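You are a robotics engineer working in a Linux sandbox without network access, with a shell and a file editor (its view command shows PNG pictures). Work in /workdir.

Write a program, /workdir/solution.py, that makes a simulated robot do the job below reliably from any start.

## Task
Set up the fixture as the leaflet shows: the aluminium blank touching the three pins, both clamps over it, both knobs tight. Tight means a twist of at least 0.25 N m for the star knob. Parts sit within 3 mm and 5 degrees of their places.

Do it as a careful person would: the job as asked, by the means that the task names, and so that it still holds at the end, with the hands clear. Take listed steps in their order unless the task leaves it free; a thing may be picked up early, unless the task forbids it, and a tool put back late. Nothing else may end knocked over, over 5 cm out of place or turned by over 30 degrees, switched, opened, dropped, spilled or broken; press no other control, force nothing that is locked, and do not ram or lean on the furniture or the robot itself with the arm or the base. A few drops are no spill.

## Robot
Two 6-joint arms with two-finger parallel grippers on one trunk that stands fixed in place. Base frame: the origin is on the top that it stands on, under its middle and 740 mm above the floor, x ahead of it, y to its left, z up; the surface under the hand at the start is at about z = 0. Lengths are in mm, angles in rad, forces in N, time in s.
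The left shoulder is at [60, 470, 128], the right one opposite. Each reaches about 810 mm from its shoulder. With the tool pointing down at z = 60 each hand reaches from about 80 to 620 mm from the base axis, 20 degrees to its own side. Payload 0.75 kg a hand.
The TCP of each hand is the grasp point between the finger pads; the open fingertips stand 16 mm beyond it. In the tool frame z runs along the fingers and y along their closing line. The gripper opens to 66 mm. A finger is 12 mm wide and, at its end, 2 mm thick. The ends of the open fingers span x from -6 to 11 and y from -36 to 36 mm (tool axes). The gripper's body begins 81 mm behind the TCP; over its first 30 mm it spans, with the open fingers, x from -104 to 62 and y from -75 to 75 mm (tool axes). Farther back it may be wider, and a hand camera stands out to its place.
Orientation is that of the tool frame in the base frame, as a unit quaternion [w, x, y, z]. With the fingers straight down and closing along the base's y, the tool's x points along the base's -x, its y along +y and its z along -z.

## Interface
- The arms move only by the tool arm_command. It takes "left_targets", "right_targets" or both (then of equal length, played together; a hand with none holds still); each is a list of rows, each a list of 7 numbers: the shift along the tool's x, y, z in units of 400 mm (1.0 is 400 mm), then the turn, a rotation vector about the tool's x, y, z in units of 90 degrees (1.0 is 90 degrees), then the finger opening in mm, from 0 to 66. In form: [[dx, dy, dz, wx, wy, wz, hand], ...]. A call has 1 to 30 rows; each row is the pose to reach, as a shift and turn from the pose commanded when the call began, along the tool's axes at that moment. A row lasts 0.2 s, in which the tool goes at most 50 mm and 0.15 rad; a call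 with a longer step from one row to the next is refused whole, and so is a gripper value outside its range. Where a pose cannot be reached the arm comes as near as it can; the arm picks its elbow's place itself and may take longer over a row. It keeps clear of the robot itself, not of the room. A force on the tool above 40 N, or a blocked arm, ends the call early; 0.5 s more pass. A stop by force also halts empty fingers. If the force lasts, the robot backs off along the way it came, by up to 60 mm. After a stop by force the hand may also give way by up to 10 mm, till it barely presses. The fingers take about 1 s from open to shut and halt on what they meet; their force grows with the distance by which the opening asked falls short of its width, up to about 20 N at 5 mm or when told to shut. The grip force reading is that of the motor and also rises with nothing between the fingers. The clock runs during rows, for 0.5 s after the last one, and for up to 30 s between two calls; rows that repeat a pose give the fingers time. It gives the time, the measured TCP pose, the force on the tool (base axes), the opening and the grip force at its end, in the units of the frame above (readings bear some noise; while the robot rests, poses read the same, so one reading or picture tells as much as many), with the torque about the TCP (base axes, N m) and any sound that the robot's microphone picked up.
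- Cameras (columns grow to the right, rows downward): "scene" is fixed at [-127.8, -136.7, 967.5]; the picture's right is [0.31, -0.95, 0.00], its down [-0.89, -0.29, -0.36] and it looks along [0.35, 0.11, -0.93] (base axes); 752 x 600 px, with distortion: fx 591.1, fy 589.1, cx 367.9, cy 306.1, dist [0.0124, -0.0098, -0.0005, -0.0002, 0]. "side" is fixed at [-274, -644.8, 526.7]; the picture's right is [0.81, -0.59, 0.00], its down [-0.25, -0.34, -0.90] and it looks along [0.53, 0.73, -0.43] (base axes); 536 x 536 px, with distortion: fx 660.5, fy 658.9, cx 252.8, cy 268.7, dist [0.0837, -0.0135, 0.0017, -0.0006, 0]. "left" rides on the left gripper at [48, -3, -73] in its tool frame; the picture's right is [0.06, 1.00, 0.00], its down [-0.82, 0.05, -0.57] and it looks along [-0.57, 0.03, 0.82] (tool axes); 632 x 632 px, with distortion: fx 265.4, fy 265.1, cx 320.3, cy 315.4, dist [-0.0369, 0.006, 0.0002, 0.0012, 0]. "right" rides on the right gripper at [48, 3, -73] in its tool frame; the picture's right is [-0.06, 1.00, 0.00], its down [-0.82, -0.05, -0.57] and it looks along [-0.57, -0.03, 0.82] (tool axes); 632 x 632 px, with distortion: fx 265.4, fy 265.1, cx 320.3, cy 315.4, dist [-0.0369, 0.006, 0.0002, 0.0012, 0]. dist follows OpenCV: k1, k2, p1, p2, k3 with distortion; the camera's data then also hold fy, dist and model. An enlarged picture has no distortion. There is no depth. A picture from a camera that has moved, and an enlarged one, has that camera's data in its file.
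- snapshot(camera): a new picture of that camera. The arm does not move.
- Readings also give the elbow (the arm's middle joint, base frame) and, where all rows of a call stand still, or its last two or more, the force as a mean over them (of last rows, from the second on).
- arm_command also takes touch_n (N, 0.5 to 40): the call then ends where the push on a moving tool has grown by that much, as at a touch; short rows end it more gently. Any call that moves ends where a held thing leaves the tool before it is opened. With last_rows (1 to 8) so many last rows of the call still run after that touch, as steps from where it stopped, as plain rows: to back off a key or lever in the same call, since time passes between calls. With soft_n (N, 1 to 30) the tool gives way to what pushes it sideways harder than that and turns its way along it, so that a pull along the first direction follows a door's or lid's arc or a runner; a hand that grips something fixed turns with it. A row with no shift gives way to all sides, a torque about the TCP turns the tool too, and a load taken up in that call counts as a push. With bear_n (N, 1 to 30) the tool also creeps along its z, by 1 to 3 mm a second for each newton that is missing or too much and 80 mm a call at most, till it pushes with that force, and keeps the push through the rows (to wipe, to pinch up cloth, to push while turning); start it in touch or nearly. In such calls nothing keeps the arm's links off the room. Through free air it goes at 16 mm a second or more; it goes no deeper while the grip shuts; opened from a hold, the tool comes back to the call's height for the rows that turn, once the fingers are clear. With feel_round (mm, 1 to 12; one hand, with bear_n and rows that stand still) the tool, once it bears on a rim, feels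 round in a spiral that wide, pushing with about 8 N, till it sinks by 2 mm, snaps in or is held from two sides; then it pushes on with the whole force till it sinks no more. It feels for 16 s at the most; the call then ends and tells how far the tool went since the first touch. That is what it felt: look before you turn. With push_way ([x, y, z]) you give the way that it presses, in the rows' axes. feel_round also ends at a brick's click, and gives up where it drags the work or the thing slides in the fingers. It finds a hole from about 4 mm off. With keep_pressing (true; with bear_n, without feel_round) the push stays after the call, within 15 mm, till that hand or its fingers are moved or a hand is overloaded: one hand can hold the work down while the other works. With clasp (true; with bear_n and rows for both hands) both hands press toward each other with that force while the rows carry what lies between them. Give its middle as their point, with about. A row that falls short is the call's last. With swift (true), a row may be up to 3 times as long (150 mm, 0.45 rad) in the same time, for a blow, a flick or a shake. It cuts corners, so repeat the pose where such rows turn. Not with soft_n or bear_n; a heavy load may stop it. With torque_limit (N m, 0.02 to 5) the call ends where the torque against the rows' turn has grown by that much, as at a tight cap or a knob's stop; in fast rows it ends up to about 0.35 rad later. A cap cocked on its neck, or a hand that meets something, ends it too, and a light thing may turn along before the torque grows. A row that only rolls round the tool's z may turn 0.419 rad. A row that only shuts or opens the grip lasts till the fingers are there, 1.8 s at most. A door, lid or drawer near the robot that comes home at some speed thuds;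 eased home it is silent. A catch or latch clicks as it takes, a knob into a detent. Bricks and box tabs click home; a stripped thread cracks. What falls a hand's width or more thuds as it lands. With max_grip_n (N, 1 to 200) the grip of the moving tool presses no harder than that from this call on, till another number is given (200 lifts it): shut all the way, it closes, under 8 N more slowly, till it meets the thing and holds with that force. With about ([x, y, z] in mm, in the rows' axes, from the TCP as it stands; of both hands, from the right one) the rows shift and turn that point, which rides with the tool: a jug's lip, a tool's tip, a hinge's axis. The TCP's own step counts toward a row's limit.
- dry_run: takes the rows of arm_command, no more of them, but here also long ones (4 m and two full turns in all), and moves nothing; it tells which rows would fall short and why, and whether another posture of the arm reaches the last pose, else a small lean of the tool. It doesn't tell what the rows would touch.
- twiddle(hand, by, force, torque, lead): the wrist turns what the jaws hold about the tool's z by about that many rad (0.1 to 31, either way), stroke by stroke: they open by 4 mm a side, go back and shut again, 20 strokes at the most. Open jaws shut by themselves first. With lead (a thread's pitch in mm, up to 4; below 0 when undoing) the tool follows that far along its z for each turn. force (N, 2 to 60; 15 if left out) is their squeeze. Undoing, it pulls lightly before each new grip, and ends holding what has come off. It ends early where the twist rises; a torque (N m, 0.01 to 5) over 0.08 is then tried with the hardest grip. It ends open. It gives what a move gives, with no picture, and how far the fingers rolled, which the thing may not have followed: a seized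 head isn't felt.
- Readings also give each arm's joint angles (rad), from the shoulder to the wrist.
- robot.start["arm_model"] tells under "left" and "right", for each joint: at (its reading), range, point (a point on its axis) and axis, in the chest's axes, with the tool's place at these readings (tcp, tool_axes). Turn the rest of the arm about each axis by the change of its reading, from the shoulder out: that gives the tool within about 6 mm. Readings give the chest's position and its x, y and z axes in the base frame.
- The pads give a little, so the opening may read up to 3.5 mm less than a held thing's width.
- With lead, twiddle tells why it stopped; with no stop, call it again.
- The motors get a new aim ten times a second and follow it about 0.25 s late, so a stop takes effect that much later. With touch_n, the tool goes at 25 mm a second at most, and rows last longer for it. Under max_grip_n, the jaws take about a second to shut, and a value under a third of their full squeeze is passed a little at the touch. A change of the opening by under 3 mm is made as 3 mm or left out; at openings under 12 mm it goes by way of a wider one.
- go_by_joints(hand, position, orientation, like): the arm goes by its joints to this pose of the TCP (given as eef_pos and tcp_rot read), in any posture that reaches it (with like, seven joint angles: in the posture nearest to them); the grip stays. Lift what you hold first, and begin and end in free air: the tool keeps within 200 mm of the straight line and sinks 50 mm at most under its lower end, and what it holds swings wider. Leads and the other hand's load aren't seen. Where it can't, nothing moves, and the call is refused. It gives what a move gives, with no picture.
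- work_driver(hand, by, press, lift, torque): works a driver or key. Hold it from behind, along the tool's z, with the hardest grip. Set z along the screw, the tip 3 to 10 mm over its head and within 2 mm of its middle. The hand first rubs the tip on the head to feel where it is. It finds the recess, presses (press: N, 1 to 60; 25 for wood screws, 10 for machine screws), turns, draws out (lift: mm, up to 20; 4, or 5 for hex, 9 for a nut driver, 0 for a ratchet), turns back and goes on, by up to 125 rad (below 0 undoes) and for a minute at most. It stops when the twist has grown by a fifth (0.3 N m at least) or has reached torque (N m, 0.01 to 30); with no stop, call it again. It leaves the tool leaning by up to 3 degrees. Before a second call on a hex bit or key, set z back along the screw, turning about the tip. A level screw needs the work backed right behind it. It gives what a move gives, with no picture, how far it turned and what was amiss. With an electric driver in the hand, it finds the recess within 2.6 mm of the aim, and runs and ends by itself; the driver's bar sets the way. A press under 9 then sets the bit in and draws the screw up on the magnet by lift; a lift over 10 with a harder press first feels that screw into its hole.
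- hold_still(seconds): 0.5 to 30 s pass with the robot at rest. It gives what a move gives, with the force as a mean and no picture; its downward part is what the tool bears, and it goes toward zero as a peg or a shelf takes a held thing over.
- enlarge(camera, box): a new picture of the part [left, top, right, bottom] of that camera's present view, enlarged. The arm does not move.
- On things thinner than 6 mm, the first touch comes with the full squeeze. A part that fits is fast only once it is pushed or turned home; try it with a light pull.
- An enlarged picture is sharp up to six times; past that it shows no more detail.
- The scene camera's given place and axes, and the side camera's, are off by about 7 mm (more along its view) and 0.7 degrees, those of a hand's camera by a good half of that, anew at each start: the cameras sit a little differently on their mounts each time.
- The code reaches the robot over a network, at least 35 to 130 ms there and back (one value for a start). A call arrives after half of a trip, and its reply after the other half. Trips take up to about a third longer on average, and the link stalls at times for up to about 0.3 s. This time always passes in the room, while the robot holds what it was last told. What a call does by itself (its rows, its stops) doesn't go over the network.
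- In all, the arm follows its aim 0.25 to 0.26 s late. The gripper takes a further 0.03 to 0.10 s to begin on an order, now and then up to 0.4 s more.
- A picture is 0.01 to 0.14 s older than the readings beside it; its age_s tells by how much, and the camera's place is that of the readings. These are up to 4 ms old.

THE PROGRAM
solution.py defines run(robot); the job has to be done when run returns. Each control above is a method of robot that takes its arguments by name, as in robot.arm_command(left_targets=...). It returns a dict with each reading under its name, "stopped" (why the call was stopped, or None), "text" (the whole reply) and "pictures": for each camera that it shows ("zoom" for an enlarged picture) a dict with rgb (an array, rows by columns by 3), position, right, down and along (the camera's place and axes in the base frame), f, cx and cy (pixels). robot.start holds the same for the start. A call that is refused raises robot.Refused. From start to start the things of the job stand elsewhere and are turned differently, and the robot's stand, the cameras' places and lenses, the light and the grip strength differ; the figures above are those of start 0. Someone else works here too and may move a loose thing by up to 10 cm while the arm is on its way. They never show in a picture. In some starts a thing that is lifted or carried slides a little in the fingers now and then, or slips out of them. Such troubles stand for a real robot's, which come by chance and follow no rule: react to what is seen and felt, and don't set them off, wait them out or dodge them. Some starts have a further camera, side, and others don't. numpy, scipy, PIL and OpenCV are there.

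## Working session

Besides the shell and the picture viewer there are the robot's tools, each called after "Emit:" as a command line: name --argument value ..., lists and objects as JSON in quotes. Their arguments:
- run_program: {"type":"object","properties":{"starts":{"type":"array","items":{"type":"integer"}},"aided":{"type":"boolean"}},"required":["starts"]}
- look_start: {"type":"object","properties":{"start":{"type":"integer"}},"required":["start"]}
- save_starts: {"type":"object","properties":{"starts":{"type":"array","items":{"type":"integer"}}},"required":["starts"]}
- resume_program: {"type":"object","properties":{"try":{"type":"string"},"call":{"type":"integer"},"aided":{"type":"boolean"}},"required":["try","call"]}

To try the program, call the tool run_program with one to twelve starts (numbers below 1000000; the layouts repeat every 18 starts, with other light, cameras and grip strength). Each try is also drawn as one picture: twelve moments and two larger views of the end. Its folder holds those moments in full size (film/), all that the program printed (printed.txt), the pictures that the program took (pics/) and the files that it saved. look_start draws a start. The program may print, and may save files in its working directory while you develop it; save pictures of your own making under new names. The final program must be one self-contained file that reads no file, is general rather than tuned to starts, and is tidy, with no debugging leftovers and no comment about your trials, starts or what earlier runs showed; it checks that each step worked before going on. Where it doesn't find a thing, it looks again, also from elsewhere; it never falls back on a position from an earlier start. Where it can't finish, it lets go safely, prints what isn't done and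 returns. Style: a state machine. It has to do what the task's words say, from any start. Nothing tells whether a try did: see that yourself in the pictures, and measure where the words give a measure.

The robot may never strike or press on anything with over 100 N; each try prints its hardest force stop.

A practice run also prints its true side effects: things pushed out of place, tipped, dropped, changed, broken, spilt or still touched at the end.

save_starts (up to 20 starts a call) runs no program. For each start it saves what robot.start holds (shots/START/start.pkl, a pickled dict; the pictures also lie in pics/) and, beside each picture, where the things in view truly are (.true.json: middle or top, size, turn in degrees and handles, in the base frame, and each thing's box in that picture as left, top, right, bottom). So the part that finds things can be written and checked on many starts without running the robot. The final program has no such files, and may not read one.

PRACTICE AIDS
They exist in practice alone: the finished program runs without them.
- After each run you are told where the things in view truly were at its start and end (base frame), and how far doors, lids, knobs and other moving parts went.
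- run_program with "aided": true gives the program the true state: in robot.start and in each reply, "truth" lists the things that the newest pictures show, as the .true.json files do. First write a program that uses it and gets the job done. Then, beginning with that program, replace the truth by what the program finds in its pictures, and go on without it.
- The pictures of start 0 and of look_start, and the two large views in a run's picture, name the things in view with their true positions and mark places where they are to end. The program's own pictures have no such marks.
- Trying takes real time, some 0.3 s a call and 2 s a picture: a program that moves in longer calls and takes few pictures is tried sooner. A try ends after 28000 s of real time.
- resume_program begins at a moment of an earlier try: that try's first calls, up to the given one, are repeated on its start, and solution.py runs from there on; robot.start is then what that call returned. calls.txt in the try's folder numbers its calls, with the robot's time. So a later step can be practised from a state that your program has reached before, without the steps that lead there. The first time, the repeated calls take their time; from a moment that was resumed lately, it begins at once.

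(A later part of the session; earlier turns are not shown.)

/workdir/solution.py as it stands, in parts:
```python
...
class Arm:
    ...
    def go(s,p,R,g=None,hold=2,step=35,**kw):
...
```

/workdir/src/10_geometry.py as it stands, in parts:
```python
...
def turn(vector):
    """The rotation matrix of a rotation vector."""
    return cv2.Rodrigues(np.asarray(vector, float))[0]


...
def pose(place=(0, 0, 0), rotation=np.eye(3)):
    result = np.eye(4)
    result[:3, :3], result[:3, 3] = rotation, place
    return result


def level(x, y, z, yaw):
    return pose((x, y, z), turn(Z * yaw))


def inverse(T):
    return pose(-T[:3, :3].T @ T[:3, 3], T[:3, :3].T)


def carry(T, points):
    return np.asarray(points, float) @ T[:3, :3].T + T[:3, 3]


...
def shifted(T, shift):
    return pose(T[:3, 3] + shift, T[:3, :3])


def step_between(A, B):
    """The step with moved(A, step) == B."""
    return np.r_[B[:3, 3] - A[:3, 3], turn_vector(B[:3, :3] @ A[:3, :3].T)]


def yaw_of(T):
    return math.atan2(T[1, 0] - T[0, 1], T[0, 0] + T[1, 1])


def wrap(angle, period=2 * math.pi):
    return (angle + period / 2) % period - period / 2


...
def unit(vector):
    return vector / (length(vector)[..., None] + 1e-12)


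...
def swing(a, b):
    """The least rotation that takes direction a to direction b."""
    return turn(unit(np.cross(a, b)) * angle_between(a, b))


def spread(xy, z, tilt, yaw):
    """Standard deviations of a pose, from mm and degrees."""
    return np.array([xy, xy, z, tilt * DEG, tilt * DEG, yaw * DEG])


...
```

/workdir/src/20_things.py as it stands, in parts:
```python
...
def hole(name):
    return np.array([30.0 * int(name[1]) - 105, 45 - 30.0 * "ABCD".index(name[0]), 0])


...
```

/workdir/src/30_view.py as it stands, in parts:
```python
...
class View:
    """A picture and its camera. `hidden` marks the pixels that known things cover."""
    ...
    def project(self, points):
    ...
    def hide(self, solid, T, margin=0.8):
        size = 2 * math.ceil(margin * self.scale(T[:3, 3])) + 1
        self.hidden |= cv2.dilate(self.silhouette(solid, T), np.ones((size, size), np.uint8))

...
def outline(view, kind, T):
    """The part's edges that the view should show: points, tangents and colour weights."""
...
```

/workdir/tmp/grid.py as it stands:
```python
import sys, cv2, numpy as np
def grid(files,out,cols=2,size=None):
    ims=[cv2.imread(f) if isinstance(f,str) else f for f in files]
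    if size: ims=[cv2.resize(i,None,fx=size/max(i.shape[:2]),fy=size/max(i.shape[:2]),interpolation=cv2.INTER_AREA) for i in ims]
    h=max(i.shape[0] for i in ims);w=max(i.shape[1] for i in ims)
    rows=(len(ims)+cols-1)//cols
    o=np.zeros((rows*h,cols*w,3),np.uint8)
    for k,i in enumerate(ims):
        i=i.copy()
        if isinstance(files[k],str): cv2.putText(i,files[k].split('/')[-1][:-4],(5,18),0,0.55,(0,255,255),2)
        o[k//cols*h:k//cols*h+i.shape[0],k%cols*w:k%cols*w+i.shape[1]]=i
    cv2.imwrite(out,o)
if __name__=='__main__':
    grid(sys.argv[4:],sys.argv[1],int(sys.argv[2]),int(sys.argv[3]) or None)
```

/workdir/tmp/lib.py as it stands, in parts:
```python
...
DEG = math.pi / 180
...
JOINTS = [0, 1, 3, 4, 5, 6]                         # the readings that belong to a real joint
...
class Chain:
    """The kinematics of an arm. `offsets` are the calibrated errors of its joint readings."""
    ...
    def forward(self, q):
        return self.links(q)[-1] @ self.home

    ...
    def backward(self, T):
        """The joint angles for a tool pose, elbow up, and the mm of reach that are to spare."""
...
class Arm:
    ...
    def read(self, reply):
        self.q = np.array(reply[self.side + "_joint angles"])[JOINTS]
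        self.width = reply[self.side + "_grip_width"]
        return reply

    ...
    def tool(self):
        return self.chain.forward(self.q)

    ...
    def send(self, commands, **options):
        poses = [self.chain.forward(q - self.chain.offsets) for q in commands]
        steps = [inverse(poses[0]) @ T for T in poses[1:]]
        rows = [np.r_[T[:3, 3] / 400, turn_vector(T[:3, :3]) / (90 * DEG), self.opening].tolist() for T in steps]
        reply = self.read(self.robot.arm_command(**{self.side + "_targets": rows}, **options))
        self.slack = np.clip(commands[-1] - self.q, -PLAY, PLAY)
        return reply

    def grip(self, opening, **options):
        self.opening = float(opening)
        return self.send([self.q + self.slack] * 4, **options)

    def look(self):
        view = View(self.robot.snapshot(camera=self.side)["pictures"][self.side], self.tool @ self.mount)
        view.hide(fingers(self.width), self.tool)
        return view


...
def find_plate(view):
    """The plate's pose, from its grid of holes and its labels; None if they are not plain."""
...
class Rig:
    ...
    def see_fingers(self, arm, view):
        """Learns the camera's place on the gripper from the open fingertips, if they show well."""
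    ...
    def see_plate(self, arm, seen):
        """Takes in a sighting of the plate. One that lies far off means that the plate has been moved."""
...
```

```bash
cd /workdir && cat > dev/rec.py <<'E'
# ---- development recorder
import pickle, time as _time
np.set_printoptions(precision=1,suppress=True,linewidth=170)
LOG=[]
def P(*a):
    with open('out.txt','a') as f: print('[%d]'%(len(LOG)-1),*a,file=f)
def deg(s): s=np.array(s,float); s[3:]/=DEG; return s
class Rec:
    def __init__(s,r): s._r=r; s.start=r.start; s.Refused=r.Refused; LOG.append(('start',{},r.start))
    def __getattr__(s,n):
        f=getattr(s._r,n)
        def g(**kw):
            r=f(**kw); LOG.append((n,kw,r))
            if r.get('stopped'): P('STOPPED',r['stopped'])
            return r
        return g
def dump(): pickle.dump(LOG,open('log.pkl','wb'))
def note(view,items,name,zoom=1.5):
    im=(255*(view.rgb[:,:,::-1]/255)**0.7).astype(np.uint8)
    im=cv2.resize(im,None,fx=zoom,fy=zoom,interpolation=cv2.INTER_CUBIC)
    for k,T in items:
        for p in (view.project(carry(T,outline(view,k,T)[0]))+0.5)*zoom-0.5:
            if np.abs(p).max()<5000: cv2.circle(im,tuple(np.int32(p*16)),11,(0,255,0),-1,cv2.LINE_AA,4)
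    cv2.imwrite('n%03d_%s.jpg'%(len(LOG)-1,name),im[:int(im.shape[0]*0.7),int(im.shape[1]*0.1):int(im.shape[1]*0.9)])
E
cat > dev/exp_base.py <<'E'
PINCH=np.array([4.0,0,10])
def down(yaw,lean=0.0): return turn(Z*yaw)@np.diag([-1.,1,-1])@turn(Y*lean)
def at(point,R): return pose(point-R@PINCH,R)
def up(T,dz): return shifted(T,Z*dz)
def high(T,z=110): return pose([*T[:2,3],max(z,T[2,3])],T[:3,:3])
class Ex:
    def __init__(s,robot):
        s.r=Rec(robot); s.L,s.R=s.arms=[Arm(s.r,h) for h in ('left','right')]; s.rig=Rig(s.arms); s.set=[]
    def ok(s,a,T):
        q,spare=a.chain.backward(T); return spare>3 and abs(q[5])<2.9
    def choose(s,a,Ts): return [T for T in Ts if s.ok(a,T)][0]
    def park(s,a): 
        sg=1 if a is s.L else -1
        a.go(high(a.tool,150),pose([280,470*sg,280],down(0)))
    def plate(s,a,v,name=None):
        T=s.rig.plate
        for attempt in range(2):
            if T is not None:
                w=View(v.picture,v.camera); w.hidden=v.hidden.copy(); w.hide(STUD_RODS,T)
                for k,S in s.set: w.hide(k.body,T@S)
                seen=fit(w,PLATE,T,spread(5,5,2,2),(5,3,1.5,0.8,0.5))
                if seen.score>0.6:
                    miss=deg(step_between(s.rig.plate,seen.pose)) if s.rig.plate is not None else 0
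                    s.rig.see_plate(a,seen); P('plate %.2f'%seen.score,seen.count,miss); return seen
            T=find_plate(v)
        P('no plate')
    def calibrate(s,a,c):
        P('fingers',s.rig.see_fingers(a,a.look()))
        d=unit(np.r_[c[:2]-a.chain.shoulder[:2],0]); az=math.atan2(d[1],d[0])
        for yaw,z,back in ((0,150,20),(80,110,70),(-80,110,70)):
            R=down(az+yaw*DEG); R=turn(np.cross(-Z,d)*0.2)@R
            a.go(pose(np.r_[c[:2],z]-d*back-R[:,0]*35,R)); s.plate(a,a.look())
    def pick(s,a,kind,T,grasp,opening,sig,tag):
        a.grip(opening)
        G=grasp(T); a.go(high(a.tool),high(G),up(G,55)); v=a.look(); r=fit(v,kind,T,sig,(10,6,3,1.5,0.8,0.5)); note(v,[(kind,r.pose)],tag+'_see')
        P(tag,'seen %.2f'%r.score,deg(step_between(T,r.pose))); T=r.pose; G=grasp(T)
        a.go(up(G,22),pace=CAREFUL);  v=a.look(); r=fit(v,kind,T,sig); P(tag,'seen %.2f'%r.score,deg(step_between(T,r.pose)),'arm',deg(step_between(up(G,22),a.tool)));T=r.pose; G=grasp(T)
        a.go(G,pace=6); P('arm',deg(step_between(G,a.tool)))
        v=a.look(); note(v,[(kind,T)],tag+'_around')
        rep=a.grip(0); P('width',a.width,rep[a.side+'_grasp_force'],'arm',deg(step_between(G,a.tool)))
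        H=inverse(a.tool)@T
        a.go(up(a.tool,70),pace=CAREFUL)
        return s.held(a,kind,H,a.look(),tag+'_held')
    def held(s,a,kind,H,v,tag):
        w=View(v.picture,a.mount); w.hidden=v.hidden
        r=fit(w,kind,H,np.array([3,1,2,1.5*DEG,6*DEG,1.5*DEG])); note(w,[(kind,r.pose)],tag)
        P(tag,'%.2f'%r.score,r.count,deg(step_between(H,r.pose)),r.pose[:3,3],'w',a.width); return r.pose
    def align(s,a,kind,H,seat,gap,tag):
        """returns the goal tool pose"""
        a.go(high(a.tool),high(s.rig.plate@seat@inverse(H)),pace=25); a.go(up(s.rig.plate@seat@inverse(H),gap+12),pace=CAREFUL)
        for k in range(3):
            v=a.look(); H=s.held(a,kind,H,v,tag+'_al%d'%k); v.hide(kind.body,a.tool@H); tool=a.tool; seen=s.plate(a,v)
            rel=inverse(tool)@seen.pose if seen else inverse(a.tool)@s.rig.plate
            goal=a.tool@rel@seat@inverse(H); err=deg(step_between(a.tool@H,a.tool@rel@seat)); P('to go',err)
            if k<2: a.go(up(goal,gap+6*(1-k)),pace=5)
        return goal,H
    def sink(s,a,goal,steps):
        for dz in steps:
            r=a.go(up(goal,dz),pace=SLOW); P('sink',dz,deg(step_between(goal,a.tool)),np.array(r[a.side+'_force']),a.width)
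def truth(robot,name): return [t for t in robot.start['truth'] if t['name']==name]
def run(robot):
    e=Ex(robot)
    try: main(e,robot)
    except Exception:
        import traceback; P(traceback.format_exc())
    dump()
E
cat > dev/e1.py <<'E'
def main(e,robot):
    c=np.array(truth(robot,'fixture plate')[0]['centre'],float); L,R=e.L,e.R
    e.park(R); e.calibrate(L,c)
    for name,t,dx in zip(PIN_HOLES,truth(robot,'locating pin'),(0,-3,2)):
        T=pose([*t['centre'][:2],0])
        H=e.pick(L,PIN,T,lambda T:at(T[:3,3]+Z*31+X*-dx,down(0)),40,spread(15,0.5,0.3,0.1),name)
        seat=pose(hole(name)-Z*SHANK); w=carry(e.rig.plate,seat[:3,3]); d=e.rig.plate[:3,3]-w
        Rt=down(math.atan2(-d[1],-d[0])); Rp=Rt@H[:3,:3]; Rp=swing(Rp[:,2],Z)@Rp
        seat[:3,:3]=e.rig.plate[:3,:3].T@Rp
        goal,H=e.align(L,PIN,H,seat,SHANK+3,name)
        e.sink(L,goal,(13,10,6,2,-1))
        v=L.look(); e.held(L,PIN,H,v,name+'_in')
        L.grip(26); L.go(up(L.tool,45),pace=CAREFUL); e.set.append((PIN,seat))
        v=L.look(); seen=e.plate(L,v); r=fit(v,PIN,seen.pose@seat,spread(2,3,3,0.1)); P('final',r.score,deg(step_between(seen.pose@seat,r.pose))); note(v,[(PIN,r.pose),(PLATE,seen.pose)],name+'_done')
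    t=truth(robot,'aluminium blank')[0]; T=level(*t['centre'][:2],10,t['yaw']*DEG)
    H=e.pick(L,BLANK,T,lambda T:e.choose(L,[at(T[:3,3]+Z*2,down(wrap(yaw_of(T),math.pi)))]),66,spread(15,0.5,0.3,5),'blank')
    seats=[shifted(BLANK_SEAT,[3,-3,0])@level(0,0,0,k*math.pi) for k in (0,1)]
    seat=min(seats,key=lambda S:abs(L.chain.backward(e.rig.plate@S@inverse(H))[0][5]))
    goal,H=e.align(L,BLANK,H,seat,28,'blank')
    e.sink(L,goal,(10,3,0,-2))
    e.held(L,BLANK,H,L.look(),'blank_down')
E
cat > dev/build.sh <<'E'
#!/bin/bash
cd /workdir; (for f in src/*.py "$@"; do cat $f; echo; echo; done) > solution.py
E
chmod +x dev/build.sh; dev/build.sh dev/rec.py dev/exp_base.py dev/e1.py; python3 -c "
import pickle
for s in (4,9,5):
  st=pickle.load(open(f'shots/{s}/start.pkl','rb')); print(list(st.keys())[-4:])
import json,glob
for f in glob.glob('shots/4/pics/*.true.json'): print(f,[(t['name'][-5:],t['centre']) for t in json.load(open(f))['things']])
"
```

```text
['chest position', 'chest axes', 'pictures', 'arm_model']
['chest position', 'chest axes', 'pictures', 'arm_model']
['chest position', 'chest axes', 'pictures', 'arm_model']
shots/4/pics/000_side.true.json [('plate', [317.0, -2.0, 32.0]), ('g pin', [148.0, 183.0, 19.0]), ('g pin', [150.0, -9.0, 19.0]), ('g pin', [134.0, 108.0, 19.0]), ('blank', [368.0, 261.0, 10.0]), ('clamp', [123.0, -86.0, 7.0]), ('clamp', [185.0, -353.0, 7.0]), (' knob', [302.0, -292.0, 11.0]), (' knob', [394.0, -162.0, 11.0]), (' rest', [275.0, -195.0, 14.0]), ('aflet', [571.0, -7.0, 133.0]), (' rack', [248.0, 210.0, 9.0]), ('b nut', [328.0, 430.0, 8.0])]
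shots/4/pics/000_scene.true.json [('plate', [317.0, -2.0, 32.0]), ('g pin', [148.0, 183.0, 19.0]), ('g pin', [150.0, -9.0, 19.0]), ('g pin', [134.0, 108.0, 19.0]), ('blank', [368.0, 261.0, 10.0]), ('clamp', [123.0, -86.0, 7.0]), ('clamp', [185.0, -353.0, 7.0]), (' knob', [302.0, -292.0, 11.0]), (' knob', [394.0, -162.0, 11.0]), (' rest', [275.0, -195.0, 14.0]), ('aflet', [571.0, -7.0, 133.0]), (' rack', [248.0, 210.0, 9.0]), ('b nut', [328.0, 430.0, 8.0])]
shots/4/pics/000_right.true.json [('plate', [317.0, -2.0, 32.0]), ('g pin', [148.0, 183.0, 19.0]), ('g pin', [150.0, -9.0, 19.0]), ('g pin', [134.0, 108.0, 19.0]), ('blank', [368.0, 261.0, 10.0]), ('clamp', [123.0, -86.0, 7.0]), ('clamp', [185.0, -353.0, 7.0]), (' knob', [302.0, -292.0, 11.0]), (' knob', [394.0, -162.0, 11.0]), (' rest', [275.0, -195.0, 14.0]), ('aflet', [571.0, -7.0, 133.0]), (' rack', [248.0, 210.0, 9.0]), ('b nut', [328.0, 430.0, 8.0])]
shots/4/pics/000_left.true.json [('plate', [317.0, -2.0, 32.0]), ('g pin', [148.0, 183.0, 19.0]), ('g pin', [150.0, -9.0, 19.0]), ('g pin', [134.0, 108.0, 19.0]), ('blank', [368.0, 261.0, 10.0]), ('clamp', [123.0, -86.0, 7.0]), ('clamp', [185.0, -353.0, 7.0]), (' knob', [302.0, -292.0, 11.0]), (' knob', [394.0, -162.0, 11.0]), (' rest', [275.0, -195.0, 14.0]), ('aflet', [571.0, -7.0, 133.0]), (' rack', [248.0, 210.0, 9.0]), ('b nut', [328.0, 430.0, 8.0])]
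```

Emit:
run_program --starts '[4]' --aided true

```text
start 4: the program ran to its end; ended at 97 s after 48 calls; force stops 0; side effects: none; picture: runs/006_start4/film.png
truly, at the start (base frame, mm): fixture plate middle [317.0, -2.0, 32.0], turned -19.0 degrees; locating pin middle [148.0, 183.0, 19.0], turned 11.0 degrees; locating pin middle [150.0, -9.0, 19.0], turned -97.0 degrees; locating pin middle [134.0, 108.0, 19.0], turned -15.0 degrees; aluminium blank middle [368.0, 261.0, 10.0], turned -130.0 degrees; strap clamp middle [123.0, -86.0, 7.0], turned -162.0 degrees; strap clamp middle [185.0, -353.0, 7.0], turned 164.0 degrees; star knob middle [302.0, -292.0, 11.0], turned 158.0 degrees; star knob middle [394.0, -162.0, 11.0], turned -80.0 degrees; clamp rest middle [275.0, -195.0, 14.0], turned -90.0 degrees; fixture leaflet middle [571.0, -7.0, 133.0], turned -87.0 degrees; pin rack middle [248.0, 210.0, 9.0], turned -90.0 degrees; brass thumb nut middle [328.0, 430.0, 8.0], turned -90.0 degrees
truly, at the end (base frame, mm): fixture plate middle [317.0, -2.0, 32.0], turned -19.0 degrees; locating pin middle [289.0, 55.0, 22.0], turned 129.0 degrees; locating pin middle [166.0, -36.0, 8.0], turned -154.0 degrees; locating pin middle [134.0, 108.0, 19.0], turned -15.0 degrees; aluminium blank middle [368.0, 261.0, 10.0], turned -130.0 degrees; strap clamp middle [123.0, -86.0, 7.0], turned -162.0 degrees; strap clamp middle [185.0, -353.0, 7.0], turned 164.0 degrees; star knob middle [302.0, -292.0, 11.0], turned 158.0 degrees; star knob middle [394.0, -162.0, 11.0], turned -80.0 degrees; clamp rest middle [275.0, -195.0, 14.0], turned -90.0 degrees; pin rack middle [248.0, 210.0, 9.0], turned -90.0 degrees; fixture leaflet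 middle [571.0, -7.0, 133.0], turned -87.0 degrees; flanged bush middle [248.0, 430.0, 11.0], turned -90.0 degrees
```

```bash
cd /workdir/runs/006_start4 && cat out.txt; ls *.jpg; python3 ../../tmp/grid.py ../../tmp/a.png 4 480 n*.jpg
```

```text
[2] fingers True
[4] plate 0.85 552 0
[6] plate 0.93 562 [ 7.8 -0.   0.8  0.1 -0.4 -0.1]
[8] plate 0.93 656 [ 2.6  1.5  1.1 -0.1 -0.4  0.1]
[11] A2 seen 0.75 [ 1.3 -2.1 -0.1  0.  -0.   0. ]
[13] A2 seen 0.81 [ 0.1 -0.2 -0.2  0.  -0.  -0. ] arm [-1.5  1.1 -2.   0.2  0.1  0.3]
[14] arm [ 0.3  1.9 -2.4  0.3 -0.1 -0.5]
[16] width 14.6 29.0 arm [ 0.3  2.  -3.6  0.1 -0.2 -0.7]
[18] A2_held 1.00 29 [-0.2  2.  -0.   0.7 -0.6  0. ] [ 4.2 -0.2 37.4] w 14.6
[21] A2_al0 0.93 29 [-0.3  0.3  0.1 -0.3 -0.5 -0. ] [ 3.9  0.1 37.5] w 14.6
[21] plate 0.71 711 [-0.6  0.4  0.4 -0.6  0.3  0.1]
[21] to go [  2.7  -2.6 -58.4  -1.   -1.    4.1]
[23] A2_al1 0.93 29 [ 0.1  0.2  0.  -0.3  0.1  0. ] [ 4.   0.3 37.5] w 14.6
[23] plate 0.72 690 [ 0.9 -0.3  0.5  0.1  0.3  0.1]
[23] to go [  2.9  -2.9 -49.1   0.2  -1.4   3.7]
[25] A2_al2 0.93 29 [-0.1  0.1  0.  -0.3 -0.1  0. ] [ 4.   0.4 37.5] w 14.6
[25] plate 0.74 656 [ 0.3 -0.1 -0.1  0.5 -0.1 -0. ]
[25] to go [  0.   -2.7 -37.6   0.8  -1.9   3.2]
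[30] sink 13 [ 4.7  3.2 14.   0.  -0.3  5.7] [ 2.4 -2.8  5.2] 14.6
[31] sink 10 [ 4.   2.6 14.9  0.2 -0.9  5.1] [0.6 1.5 5.2] 14.6
[32] sink 6 [-1.5 -0.1  9.8  0.3 -1.4  3.9] [ 2.2 -3.2  3.2] 14.6
[33] sink 2 [-1.6  0.3  7.8  0.5 -1.6  3.7] [0.3 2.7 1.6] 14.6
[34] sink -1 [-1.3  0.2  4.5  0.6 -1.6  3.7] [ 2.8 -2.5  1.1] 14.6
[35] A2_in 1.00 28 [ 0.  -0.1  0.2 -0.1 -1.4  0. ] [ 4.   0.4 37.8] w 14.6
[38] plate 0.72 695 [ 0.4  0.2 -0.5  0.1  0.3  0.2]
[38] final 0.6041666666666666 [ 0.1  0.3 -1.6  0.7 -0.2 -0. ]
[42] A4 seen 0.65 [-3.2 -2.8 -0.1 -0.  -0.  -0. ]
[44] A4 seen 0.69 [-0.6  0.7 -0.2 -0.  -0.  -0. ] arm [-2.3  2.7 -4.9  0.7  0.1 -0.5]
[45] arm [-2.9  3.  -8.5  1.1  0.4 -0.1]
[47] width 14.6 29.4 arm [-1.9  2.9 -8.8  1.   0.1  0.1]
[48] STOPPED stopped in row 6 (left hand): the held thing left the tool; the commanded pose is now the measured one
[48] Traceback (most recent call last):
  File "solution.py", line 756, in run
    try: main(e,robot)
         ~~~~^^^^^^^^^
  File "solution.py", line 767, in main
    H=e.pick(L,PIN,T,lambda T:at(T[:3,3]+Z*31+X*-dx,down(0)),40,spread(15,0.5,0.3,0.1),name)
  File "solution.py", line 735, in pick
    a.go(up(a.tool,70),pace=CAREFUL)
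    ~~~~^^^^^^^^^^^^^^^^^^^^^^^^^^^^
  File "solution.py", line 484, in go
    return self.follow(path[1:], **options)
           ~~~~~~~~~~~^^^^^^^^^^^^^^^^^^^^^
  File "solution.py", line 500, in follow
    raise Stopped(reply["stopped"])
<run_path>.Stopped: stopped in row 6 (left hand): the held thing left the tool; the commanded pose is now the measured one

n011_A2_see.jpg
n015_A2_around.jpg
n018_A2_held.jpg
n021_A2_al0.jpg
n023_A2_al1.jpg
n025_A2_al2.jpg
n035_A2_in.jpg
n038_A2_done.jpg
n042_A4_see.jpg
n046_A4_around.jpg
```

View /workdir/tmp/a.png

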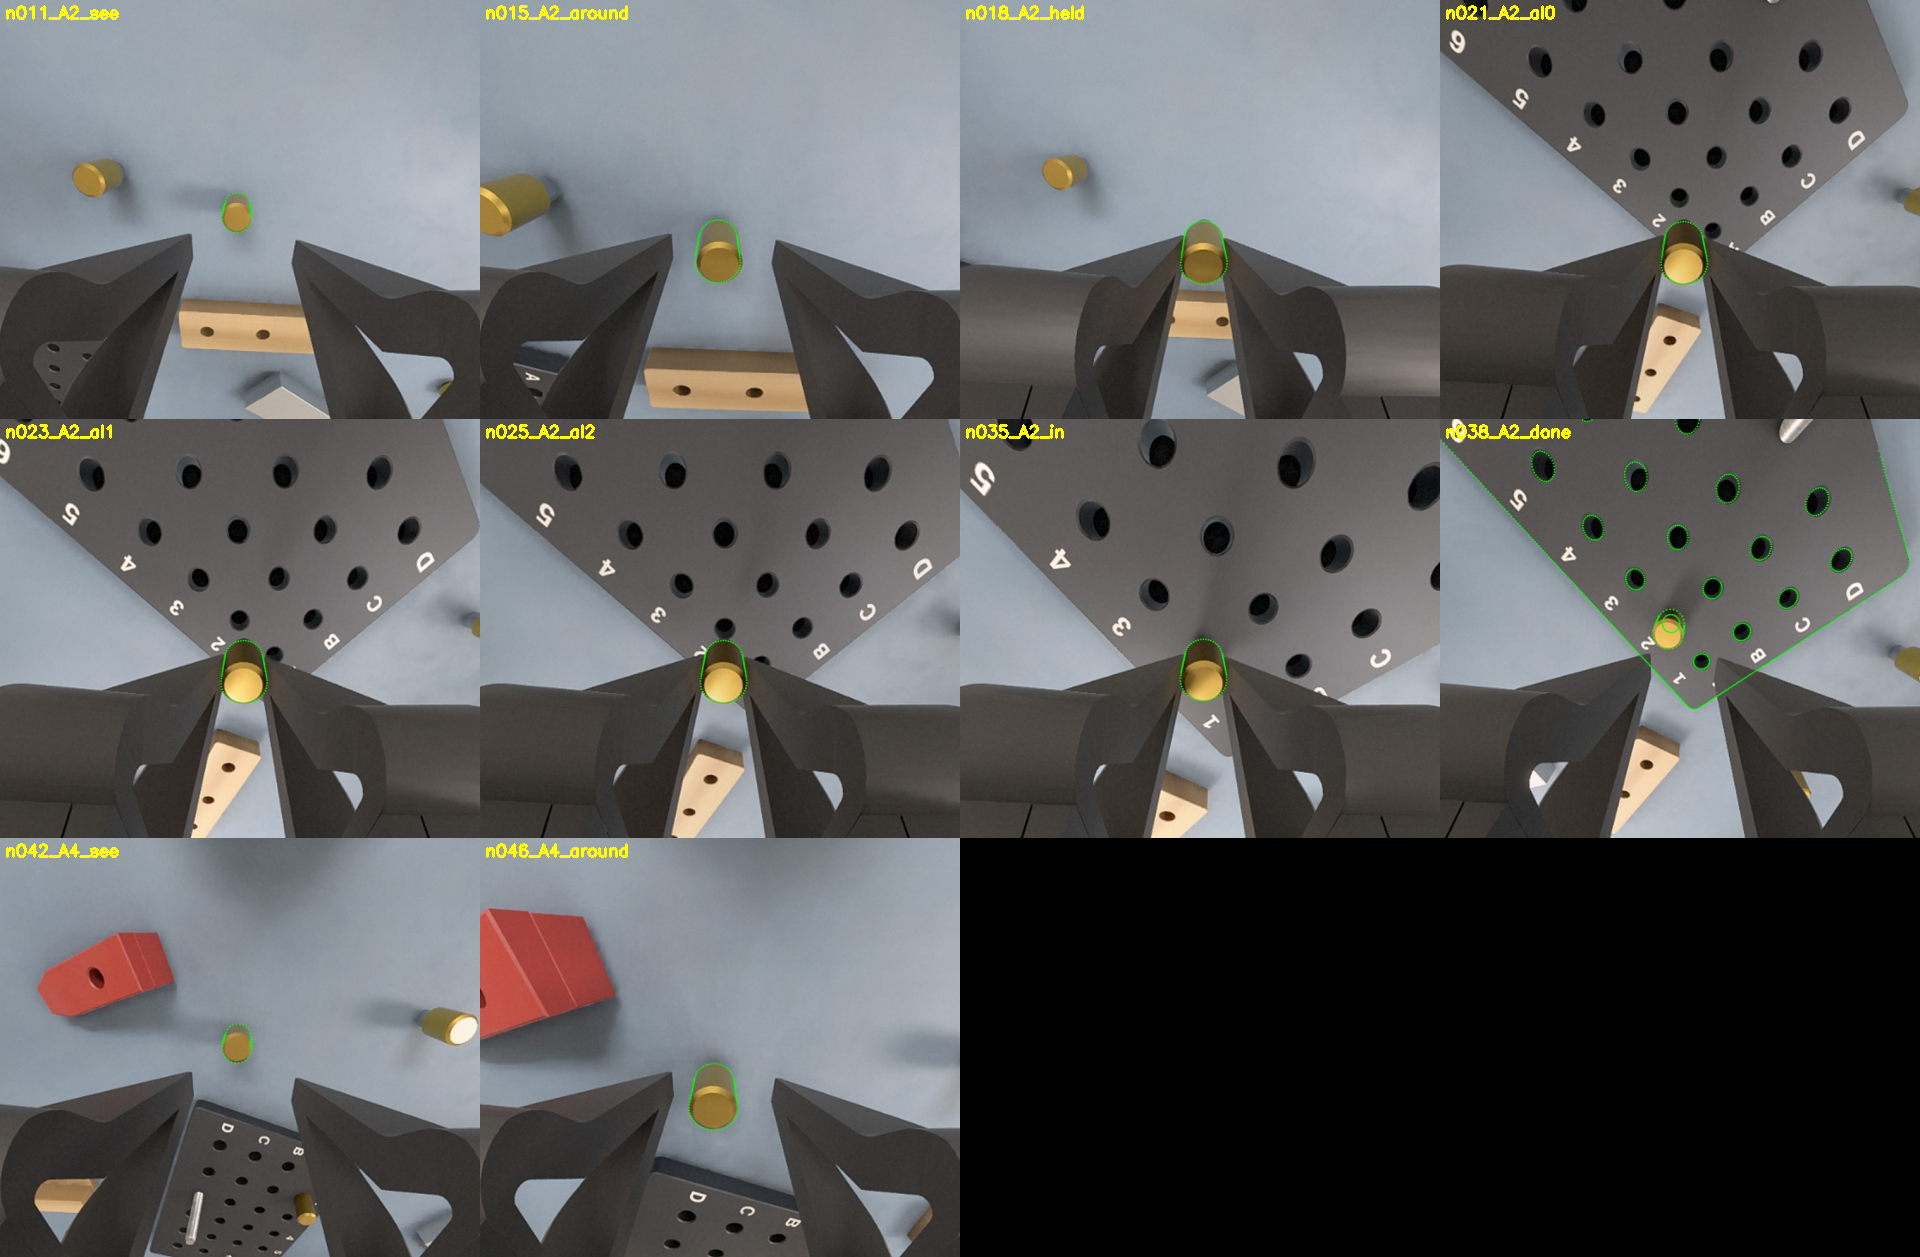

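```bash
cd /workdir && cat > tmp/t8.py <<'E'
exec(open('dev/dbg.py').read())
np.set_printoptions(precision=1)
L=pickle.load(open(sys.argv[1]+'/log.pkl','rb')); st=L[0][2]; h=sys.argv[2]
c=Chain(st,h); cmd=c.forward(np.array(st[h+'_joint angles'])[JOINTS]); q0=np.array(st[h+'_joint angles'])[JOINTS]
for i,(n,kw,r) in enumerate(L):
    if n=='arm_command' and h+'_targets' in kw:
        rows=kw[h+'_targets']; row=np.array(rows[-1]); cmd=cmd@pose(row[:3]*400,turn(row[3:6]*90*DEG)); q=np.array(r[h+'_joint angles'])[JOINTS]
        qc=c.backward(cmd)[0]
        if int(sys.argv[3])<=i<=int(sys.argv[4]): print(i,len(rows),'t%.1f'%r['time_s'],'lead',(qc-q)*1000,'dq',((q-q0)*1000).round().astype(int),'q',(q/DEG).round().astype(int),np.array(r[h+'_force']))
        q0=q
print(L[int(sys.argv[4])][2]['text'][:600])
E
python3 tmp/t8.py runs/006_start4 left 0 48
```

```text
3 11 t5.9 lead [  5.3   0.9  16.3   2.4  -9.3 -10.3] dq [ 114   23  171   -7 -405 -944] q [61 33 56  0 80  0] [ 1.9 -1.7  3.3]
5 14 t9.8 lead [ -7.8 -12.3   2.1   2.3  -0.2   0.3] dq [ -77 -265  601  -16 -299 1299] q [57 18 90 -1 63 75] [ 5.2 -8.  -0.3]
7 26 t15.9 lead [ 6.2  5.7 -8.   9.3  3.2 -9.6] dq [  145    14   -25   -58    14 -2561] q [ 65  19  89  -5  63 -72] [-2.6  6.8 -0.7]
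9 3 t17.7 lead [ 6.2  4.7 -7.   9.3 -2.8 -9.6] dq [ 0  1 -1  0  6  0] q [ 65  19  89  -5  64 -72] [-2.3  6.8 -1.1]
10 28 t23.9 lead [ 3.9 11.   5.  10.7  0.1 -5.4] dq [ 115 -408  579   27   17 2583] q [ 72  -4 122  -3  65  76] [ 1.4 -0.3  3.1]
12 5 t25.8 lead [ -7.1   9.4   3.4  10.4   2.3 -18.7] dq [   0   68   52    3 -119    2] q [ 72   0 125  -3  58  76] [-0.5 -0.7  1.8]
14 6 t27.8 lead [ -5.8   7.9   3.6  10.2   2.6 -12.4] dq [ -4  49  32  -5 -80 -14] q [ 72   2 127  -3  53  75] [ 0.1 -1.4  2.3]
16 3 t29.6 lead [-5.8  7.9 -1.4 10.2 11.6 -9.4] dq [ 0  0  5  0 -9 -3] q [ 72   2 127  -3  53  75] [-0.5 -2.5  4.1]
17 8 t31.8 lead [ -6.7  -2.9 -17.6  11.1   8.9 -13.7] dq [  -1 -140 -112    0  253   -5] q [ 72  -6 121  -3  67  75] [-1.2  0.4 -4.6]
19 20 t36.5 lead [  0.2  20.5 -30.2  -2.7   9.2  80.1] dq [-192  534 -736   30  201 1748] q [ 61  25  79  -1  79 175] [-2.2  4.  -0.2]
20 6 t37.5 lead [   10.     57.3    32.7   -15.6   -83.6 -6126.4] dq [  0   7  23   1 -30   4] q [ 61  25  80  -1  77 175] [ 0.7 -1.   2.3]
22 10 t39.0 lead [   17.     92.4    74.    -36.8  -179.  -6049.9] dq [ -6   6  20   9 -31   0] q [ 60  26  81  -1  75 175] [-0.6 -0.5  2.1]
24 9 t40.5 lead [   28.6   140.1    69.7   -67.7  -223.5 -5964. ] dq [ -5  14  18   0 -35   0] q [ 60  27  82  -1  73 175] [ 0.7 -2.5  0.8]
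26 30 t47.6 lead [  34.9  147.3   57.9  -71.9 -217.4  313.2] dq [   -2     6    10    -7   -16 -1499] q [60 27 83 -1 72 89] [0.  0.7 1.7]
27 30 t54.3 lead [  38.9  154.5   43.6  -73.9 -205.5  312.9] dq [    0     6    13    -9   -22 -1496] q [60 27 83 -2 71  4] [ 0.4 -0.4  1.4]
28 30 t60.9 lead [  36.7  158.2   38.5  -75.  -201.3  317.1] dq [    6    10     3   -10   -14 -1501] q [ 60  28  84  -2  70 -82] [ 1.2 -2.1  1.3]
29 30 t67.7 lead [  35.5  165.4   26.3  -74.  -194.5  314.4] dq [    5     7     9   -12   -16 -1494] q [  61   28   84   -3   69 -168] [ 0.7 -0.6  3.4]
30 6 t69.1 lead [  32.9  167.3   26.   -68.5 -193.8  224.9] dq [   3    0    0   -7   -2 -110] q [  61   28   84   -3   69 -174] [ 2.4 -2.8  5.2]
31 5 t70.2 lead [  34.3  182.2   21.1  -48.6 -199.   129.6] dq [  7  -2   0 -13   0   0] q [  61   28   84   -4   69 -174] [0.6 1.5 5.2]
32 7 t71.7 lead [  19.7  198.3    5.8  -20.1 -196.4   32. ] dq [ 16   4  12  -8 -19   0] q [  62   28   85   -5   68 -174] [ 2.2 -3.2  3.2]
33 6 t72.7 lead [   4.3  214.9   -4.2   16.  -201.5  -67.1] dq [ 2  3  2 -6 -2  0] q [  62   28   85   -5   68 -174] [0.3 2.7 1.6]
34 6 t73.7 lead [ -10.2  233.7  -11.3   52.9 -202.1 6116.3] dq [ 0  6  2 -1 -7  0] q [  62   29   85   -5   68 -174] [ 2.8 -2.5  1.1]
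36 3 t75.3 lead [ -20.2  232.7  -12.3   49.9 -204.1 6116.3] dq [10  1  1  3  2  0] q [  63   29   85   -5   68 -174] [0.1 2.1 1.6]
37 6 t77.2 lead [ -34.5  170.9   47.6   54.7 -238.5 6110.4] dq [  7 -52 -82   4 136   0] q [  63   26   80   -5   76 -174] [-0.1  0.7 -3.7]
39 3 t78.9 lead [ -34.5  173.9   47.6   54.7 -231.5 6110.4] dq [ 0 -3  0  0 -7  0] q [  63   26   80   -5   75 -174] [ 0.8 -2.2 -2.9]
40 30 t85.6 lead [ -39.7  127.1  133.7   59.3 -269.6 -151.6] dq [ 198   19  -89   19   87 3148] q [74 27 75 -3 80  6] [-2.1  9.  -1.6]
41 15 t89.2 lead [ -34.6  131.4  141.    57.7 -261.5 -152.5] dq [  73   29   -3    9  -31 1309] q [79 28 75 -3 78 81] [ 1.  -0.7  3.6]
43 5 t91.0 lead [ -33.   155.1  100.3   58.2 -246.6 -149.2] dq [  0  55  43   5 -78  18] q [79 32 78 -3 74 82] [ 0.9 -1.6  1.6]
45 5 t92.8 lead [ -33.7  162.1   76.9   55.4 -236.8 -151.3] dq [  0  33  34   5 -60   5] q [79 34 80 -2 71 82] [-0.1 -3.8  2.5]
47 3 t94.7 lead [ -33.7  162.1   75.9   60.4 -233.8 -156.3] dq [ 0  0  1 -5 -3  5] q [79 34 80 -3 70 83] [ 0.6 -1.7  3.9]
48 8 t96.8 lead [ -43.7   79.6  131.5   57.3 -239.7 -154.7] dq [  0 -60 -90   2 164   0] q [79 30 74 -3 80 83] [-0.6 -2.2 -0.3]
time_s: 96.8
left_eef_pos: [163.3, 3.7, 83.5]
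left_tcp_rot: [0.016, -0.031, 0.999, 0.041]
left_force: [-0.6, -2.2, -0.3]
left_moment: [0.12, 0.01, 0.01]
left_grip_width: 0.0
left_grasp_force: 22.2
left_joint angles: [1.372, 0.525, 0.0, 1.299, -0.045, 1.393, 1.443]
left_elbow: [100.0, 272.0, 357.9]
right_eef_pos: [274.9, -473.0, 276.9]
right_tcp_rot: [0.0, 0.001, 1.0, 0.009]
right_force: [1.3, 0.0, 0.1]
right_moment: [-0.01, 0.01, -0.01]
right_grip_width: 66.0
right_grasp_force: 0.0
right_joint angles: [-0.03, -0.461, 0.0, 1.854, 0.017, 1.751, -0.024]
right_elbow: [-20.1, -467.8, 423.0]
left jo
```

```bash
cd /workdir && cat > dev/e2.py <<'E'
def main(e,robot):
    rng=np.random.default_rng(0)
    for a,sg in ((e.L,1),(e.R,-1)):
        for p in ([300,300*sg,220],[330,30*sg,150]):
            T=pose(p,down(0)); x,y,z,w=Rotation.from_matrix(T[:3,:3]).as_quat()
            a.read(e.r.go_by_joints(hand=a.side,position=p,orientation=[w,x,y,z])); cmd=a.chain.backward(T)[0]; q0=cmd.copy()
            for k in range(24):
                amp=[0.05,0.03,0.012][k%3]; n=[3,8,5][k//3%3]
                new=(q0 if k%3==0 else cmd)+rng.choice([-1,1],6)*amp*rng.uniform(0.5,1,6)
                a.send(list(np.linspace(cmd,new,n+1))+[new]*2); cmd=new
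                if k%8==7: e.r.hold_still(seconds=3)
        e.park(a)
E
dev/build.sh dev/rec.py dev/exp_base.py dev/e2.py
```

```text
(no output)
```

Emit:
run_program --starts '[4,7,12]' --aided true

```text
start 4: the program ran to its end; ended at 262 s after 114 calls; force stops 0; side effects: none; picture: runs/007_start4/film.png
truly, at the start (base frame, mm): fixture plate middle [317.0, -2.0, 32.0], turned -19.0 degrees; locating pin middle [148.0, 183.0, 19.0], turned 11.0 degrees; locating pin middle [150.0, -9.0, 19.0], turned -97.0 degrees; locating pin middle [134.0, 108.0, 19.0], turned -15.0 degrees; aluminium blank middle [368.0, 261.0, 10.0], turned -130.0 degrees; strap clamp middle [123.0, -86.0, 7.0], turned -162.0 degrees; strap clamp middle [185.0, -353.0, 7.0], turned 164.0 degrees; star knob middle [302.0, -292.0, 11.0], turned 158.0 degrees; star knob middle [394.0, -162.0, 11.0], turned -80.0 degrees; clamp rest middle [275.0, -195.0, 14.0], turned -90.0 degrees; fixture leaflet middle [571.0, -7.0, 133.0], turned -87.0 degrees; pin rack middle [248.0, 210.0, 9.0], turned -90.0 degrees; brass thumb nut middle [328.0, 430.0, 8.0], turned -90.0 degrees
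truly, at the end (base frame, mm): fixture plate middle [317.0, -2.0, 32.0], turned -19.0 degrees; locating pin middle [148.0, 183.0, 19.0], turned 11.0 degrees; locating pin middle [150.0, -9.0, 19.0], turned -97.0 degrees; locating pin middle [134.0, 108.0, 19.0], turned -15.0 degrees; aluminium blank middle [368.0, 261.0, 10.0], turned -130.0 degrees; strap clamp middle [123.0, -86.0, 7.0], turned -162.0 degrees; strap clamp middle [185.0, -353.0, 7.0], turned 164.0 degrees; star knob middle [302.0, -292.0, 11.0], turned 158.0 degrees; star knob middle [394.0, -162.0, 11.0], turned -80.0 degrees; steel roller middle [268.0, 511.0, 20.0], turned -90.0 degrees; steel roller middle [228.0, 511.0, 20.0], turned -90.0 degrees; steel roller middle [268.0, 547.0, 20.0], turned -90.0 degrees; flanged bush middle [248.0, 430.0, 11.0], turned -90.0 degrees; steel roller middle [228.0, 547.0, 20.0], turned -90.0 degrees; brass thumb nut middle [328.0, 430.0, 8.0], turned -90.0 degrees; brass thumb nut middle [338.0, 495.0, 8.0], turned -90.0 degrees

start 7: the program ran to its end; ended at 64 s after 29 calls; force stops 0; side effects: none; picture: runs/007_start7/film.png
truly, at the start (base frame, mm): fixture plate middle [363.0, 76.0, 32.0], turned 170.0 degrees; locating pin middle [190.0, 315.0, 19.0], turned -108.0 degrees; locating pin middle [433.0, 224.0, 19.0], turned -82.0 degrees; locating pin middle [421.0, 274.0, 19.0], turned 108.0 degrees; aluminium blank middle [338.0, 290.0, 10.0], turned -63.0 degrees; strap clamp middle [135.0, 129.0, 7.0], turned 174.0 degrees; strap clamp middle [346.0, -176.0, 12.0], turned -89.0 degrees; star knob middle [323.0, -211.0, 11.0], turned -179.0 degrees; star knob middle [369.0, -267.0, 11.0], turned -158.0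 degrees; clamp rest middle [362.0, -109.0, 14.0], turned -75.0 degrees; pin rack middle [248.0, 260.0, 9.0], turned -90.0 degrees; fixture leaflet middle [623.0, -2.0, 133.0], turned -92.0 degrees; brass thumb nut middle [328.0, 480.0, 8.0], turned -90.0 degrees; flanged bush middle [248.0, 480.0, 11.0], turned -90.0 degrees
truly, at the end (base frame, mm): fixture plate middle [363.0, 76.0, 32.0], turned 170.0 degrees; locating pin middle [190.0, 315.0, 19.0], turned -108.0 degrees; locating pin middle [433.0, 224.0, 19.0], turned -82.0 degrees; locating pin middle [421.0, 274.0, 19.0], turned 108.0 degrees; aluminium blank middle [338.0, 290.0, 10.0], turned -63.0 degrees; strap clamp middle [135.0, 129.0, 7.0], turned 174.0 degrees; strap clamp middle [346.0, -176.0, 12.0], turned -89.0 degrees; star knob middle [323.0, -211.0, 11.0], turned -179.0 degrees; star knob middle [369.0, -267.0, 11.0], turned -158.0 degrees; pin rack middle [248.0, 260.0, 9.0], turned -90.0 degrees; clamp rest middle [362.0, -109.0, 14.0], turned -75.0 degrees; flanged bush middle [248.0, 480.0, 11.0], turned -90.0 degrees; brass thumb nut middle [328.0, 480.0, 8.0], turned -90.0 degrees; brass thumb nut middle [338.0, 545.0, 8.0], turned -90.0 degrees; fixture leaflet middle [623.0, -2.0, 133.0], turned -92.0 degrees

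start 12: the program ran to its end; ended at 254 s after 114 calls; force stops 0; side effects: none; picture: runs/007_start12/film.png
truly, at the start (base frame, mm): fixture plate middle [269.0, -33.0, 32.0], turned 89.0 degrees; locating pin middle [123.0, -120.0, 19.0], turned 107.0 degrees; locating pin middle [428.0, 154.0, 19.0], turned -131.0 degrees; locating pin middle [435.0, -185.0, 19.0], turned -8.0 degrees; aluminium blank middle [351.0, 246.0, 10.0], turned -103.0 degrees; strap clamp middle [249.0, -365.0, 7.0], turned -64.0 degrees; strap clamp middle [389.0, -363.0, 7.0], turned -169.0 degrees; star knob middle [177.0, -251.0, 11.0], turned -176.0 degrees; star knob middle [406.0, -98.0, 11.0], turned 122.0 degrees; pin rack middle [248.0, 160.0, 9.0], turned -90.0 degrees; clamp rest middle [275.0, -245.0, 14.0], turned -90.0 degrees; fixture leaflet middle [600.0, -80.0, 133.0], turned -94.0 degrees; brass thumb nut middle [328.0, 380.0, 8.0], turned -90.0 degrees; flanged bush middle [248.0, 380.0, 11.0], turned -90.0 degrees; brass thumb nut middle [338.0, 445.0, 8.0], turned -90.0 degrees; steel roller middle [268.0, 461.0, 20.0], turned -90.0 degrees
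truly, at the end (base frame, mm): fixture plate middle [269.0, -33.0, 32.0], turned 89.0 degrees; locating pin middle [123.0, -120.0, 19.0], turned 107.0 degrees; locating pin middle [428.0, 154.0, 19.0], turned -131.0 degrees; locating pin middle [435.0, -185.0, 19.0], turned -8.0 degrees; aluminium blank middle [351.0, 246.0, 10.0], turned -103.0 degrees; strap clamp middle [249.0, -365.0, 7.0], turned -64.0 degrees; strap clamp middle [389.0, -363.0, 7.0], turned -169.0 degrees; star knob middle [177.0, -251.0, 11.0], turned -176.0 degrees; star knob middle [406.0, -98.0, 11.0], turned 122.0 degrees; steel roller middle [268.0, 461.0, 20.0], turned -90.0 degrees; steel roller middle [268.0, 497.0, 20.0], turned -90.0 degrees; steel roller middle [228.0, 461.0, 20.0], turned -90.0 degrees; steel roller middle [228.0, 497.0, 20.0], turned -90.0 degrees; steel roller middle [268.0, 533.0, 20.0], turned -90.0 degrees; steel roller middle [228.0, 533.0, 20.0], turned -90.0 degrees; brass thumb nut middle [338.0, 445.0, 8.0], turned -90.0 degrees
```

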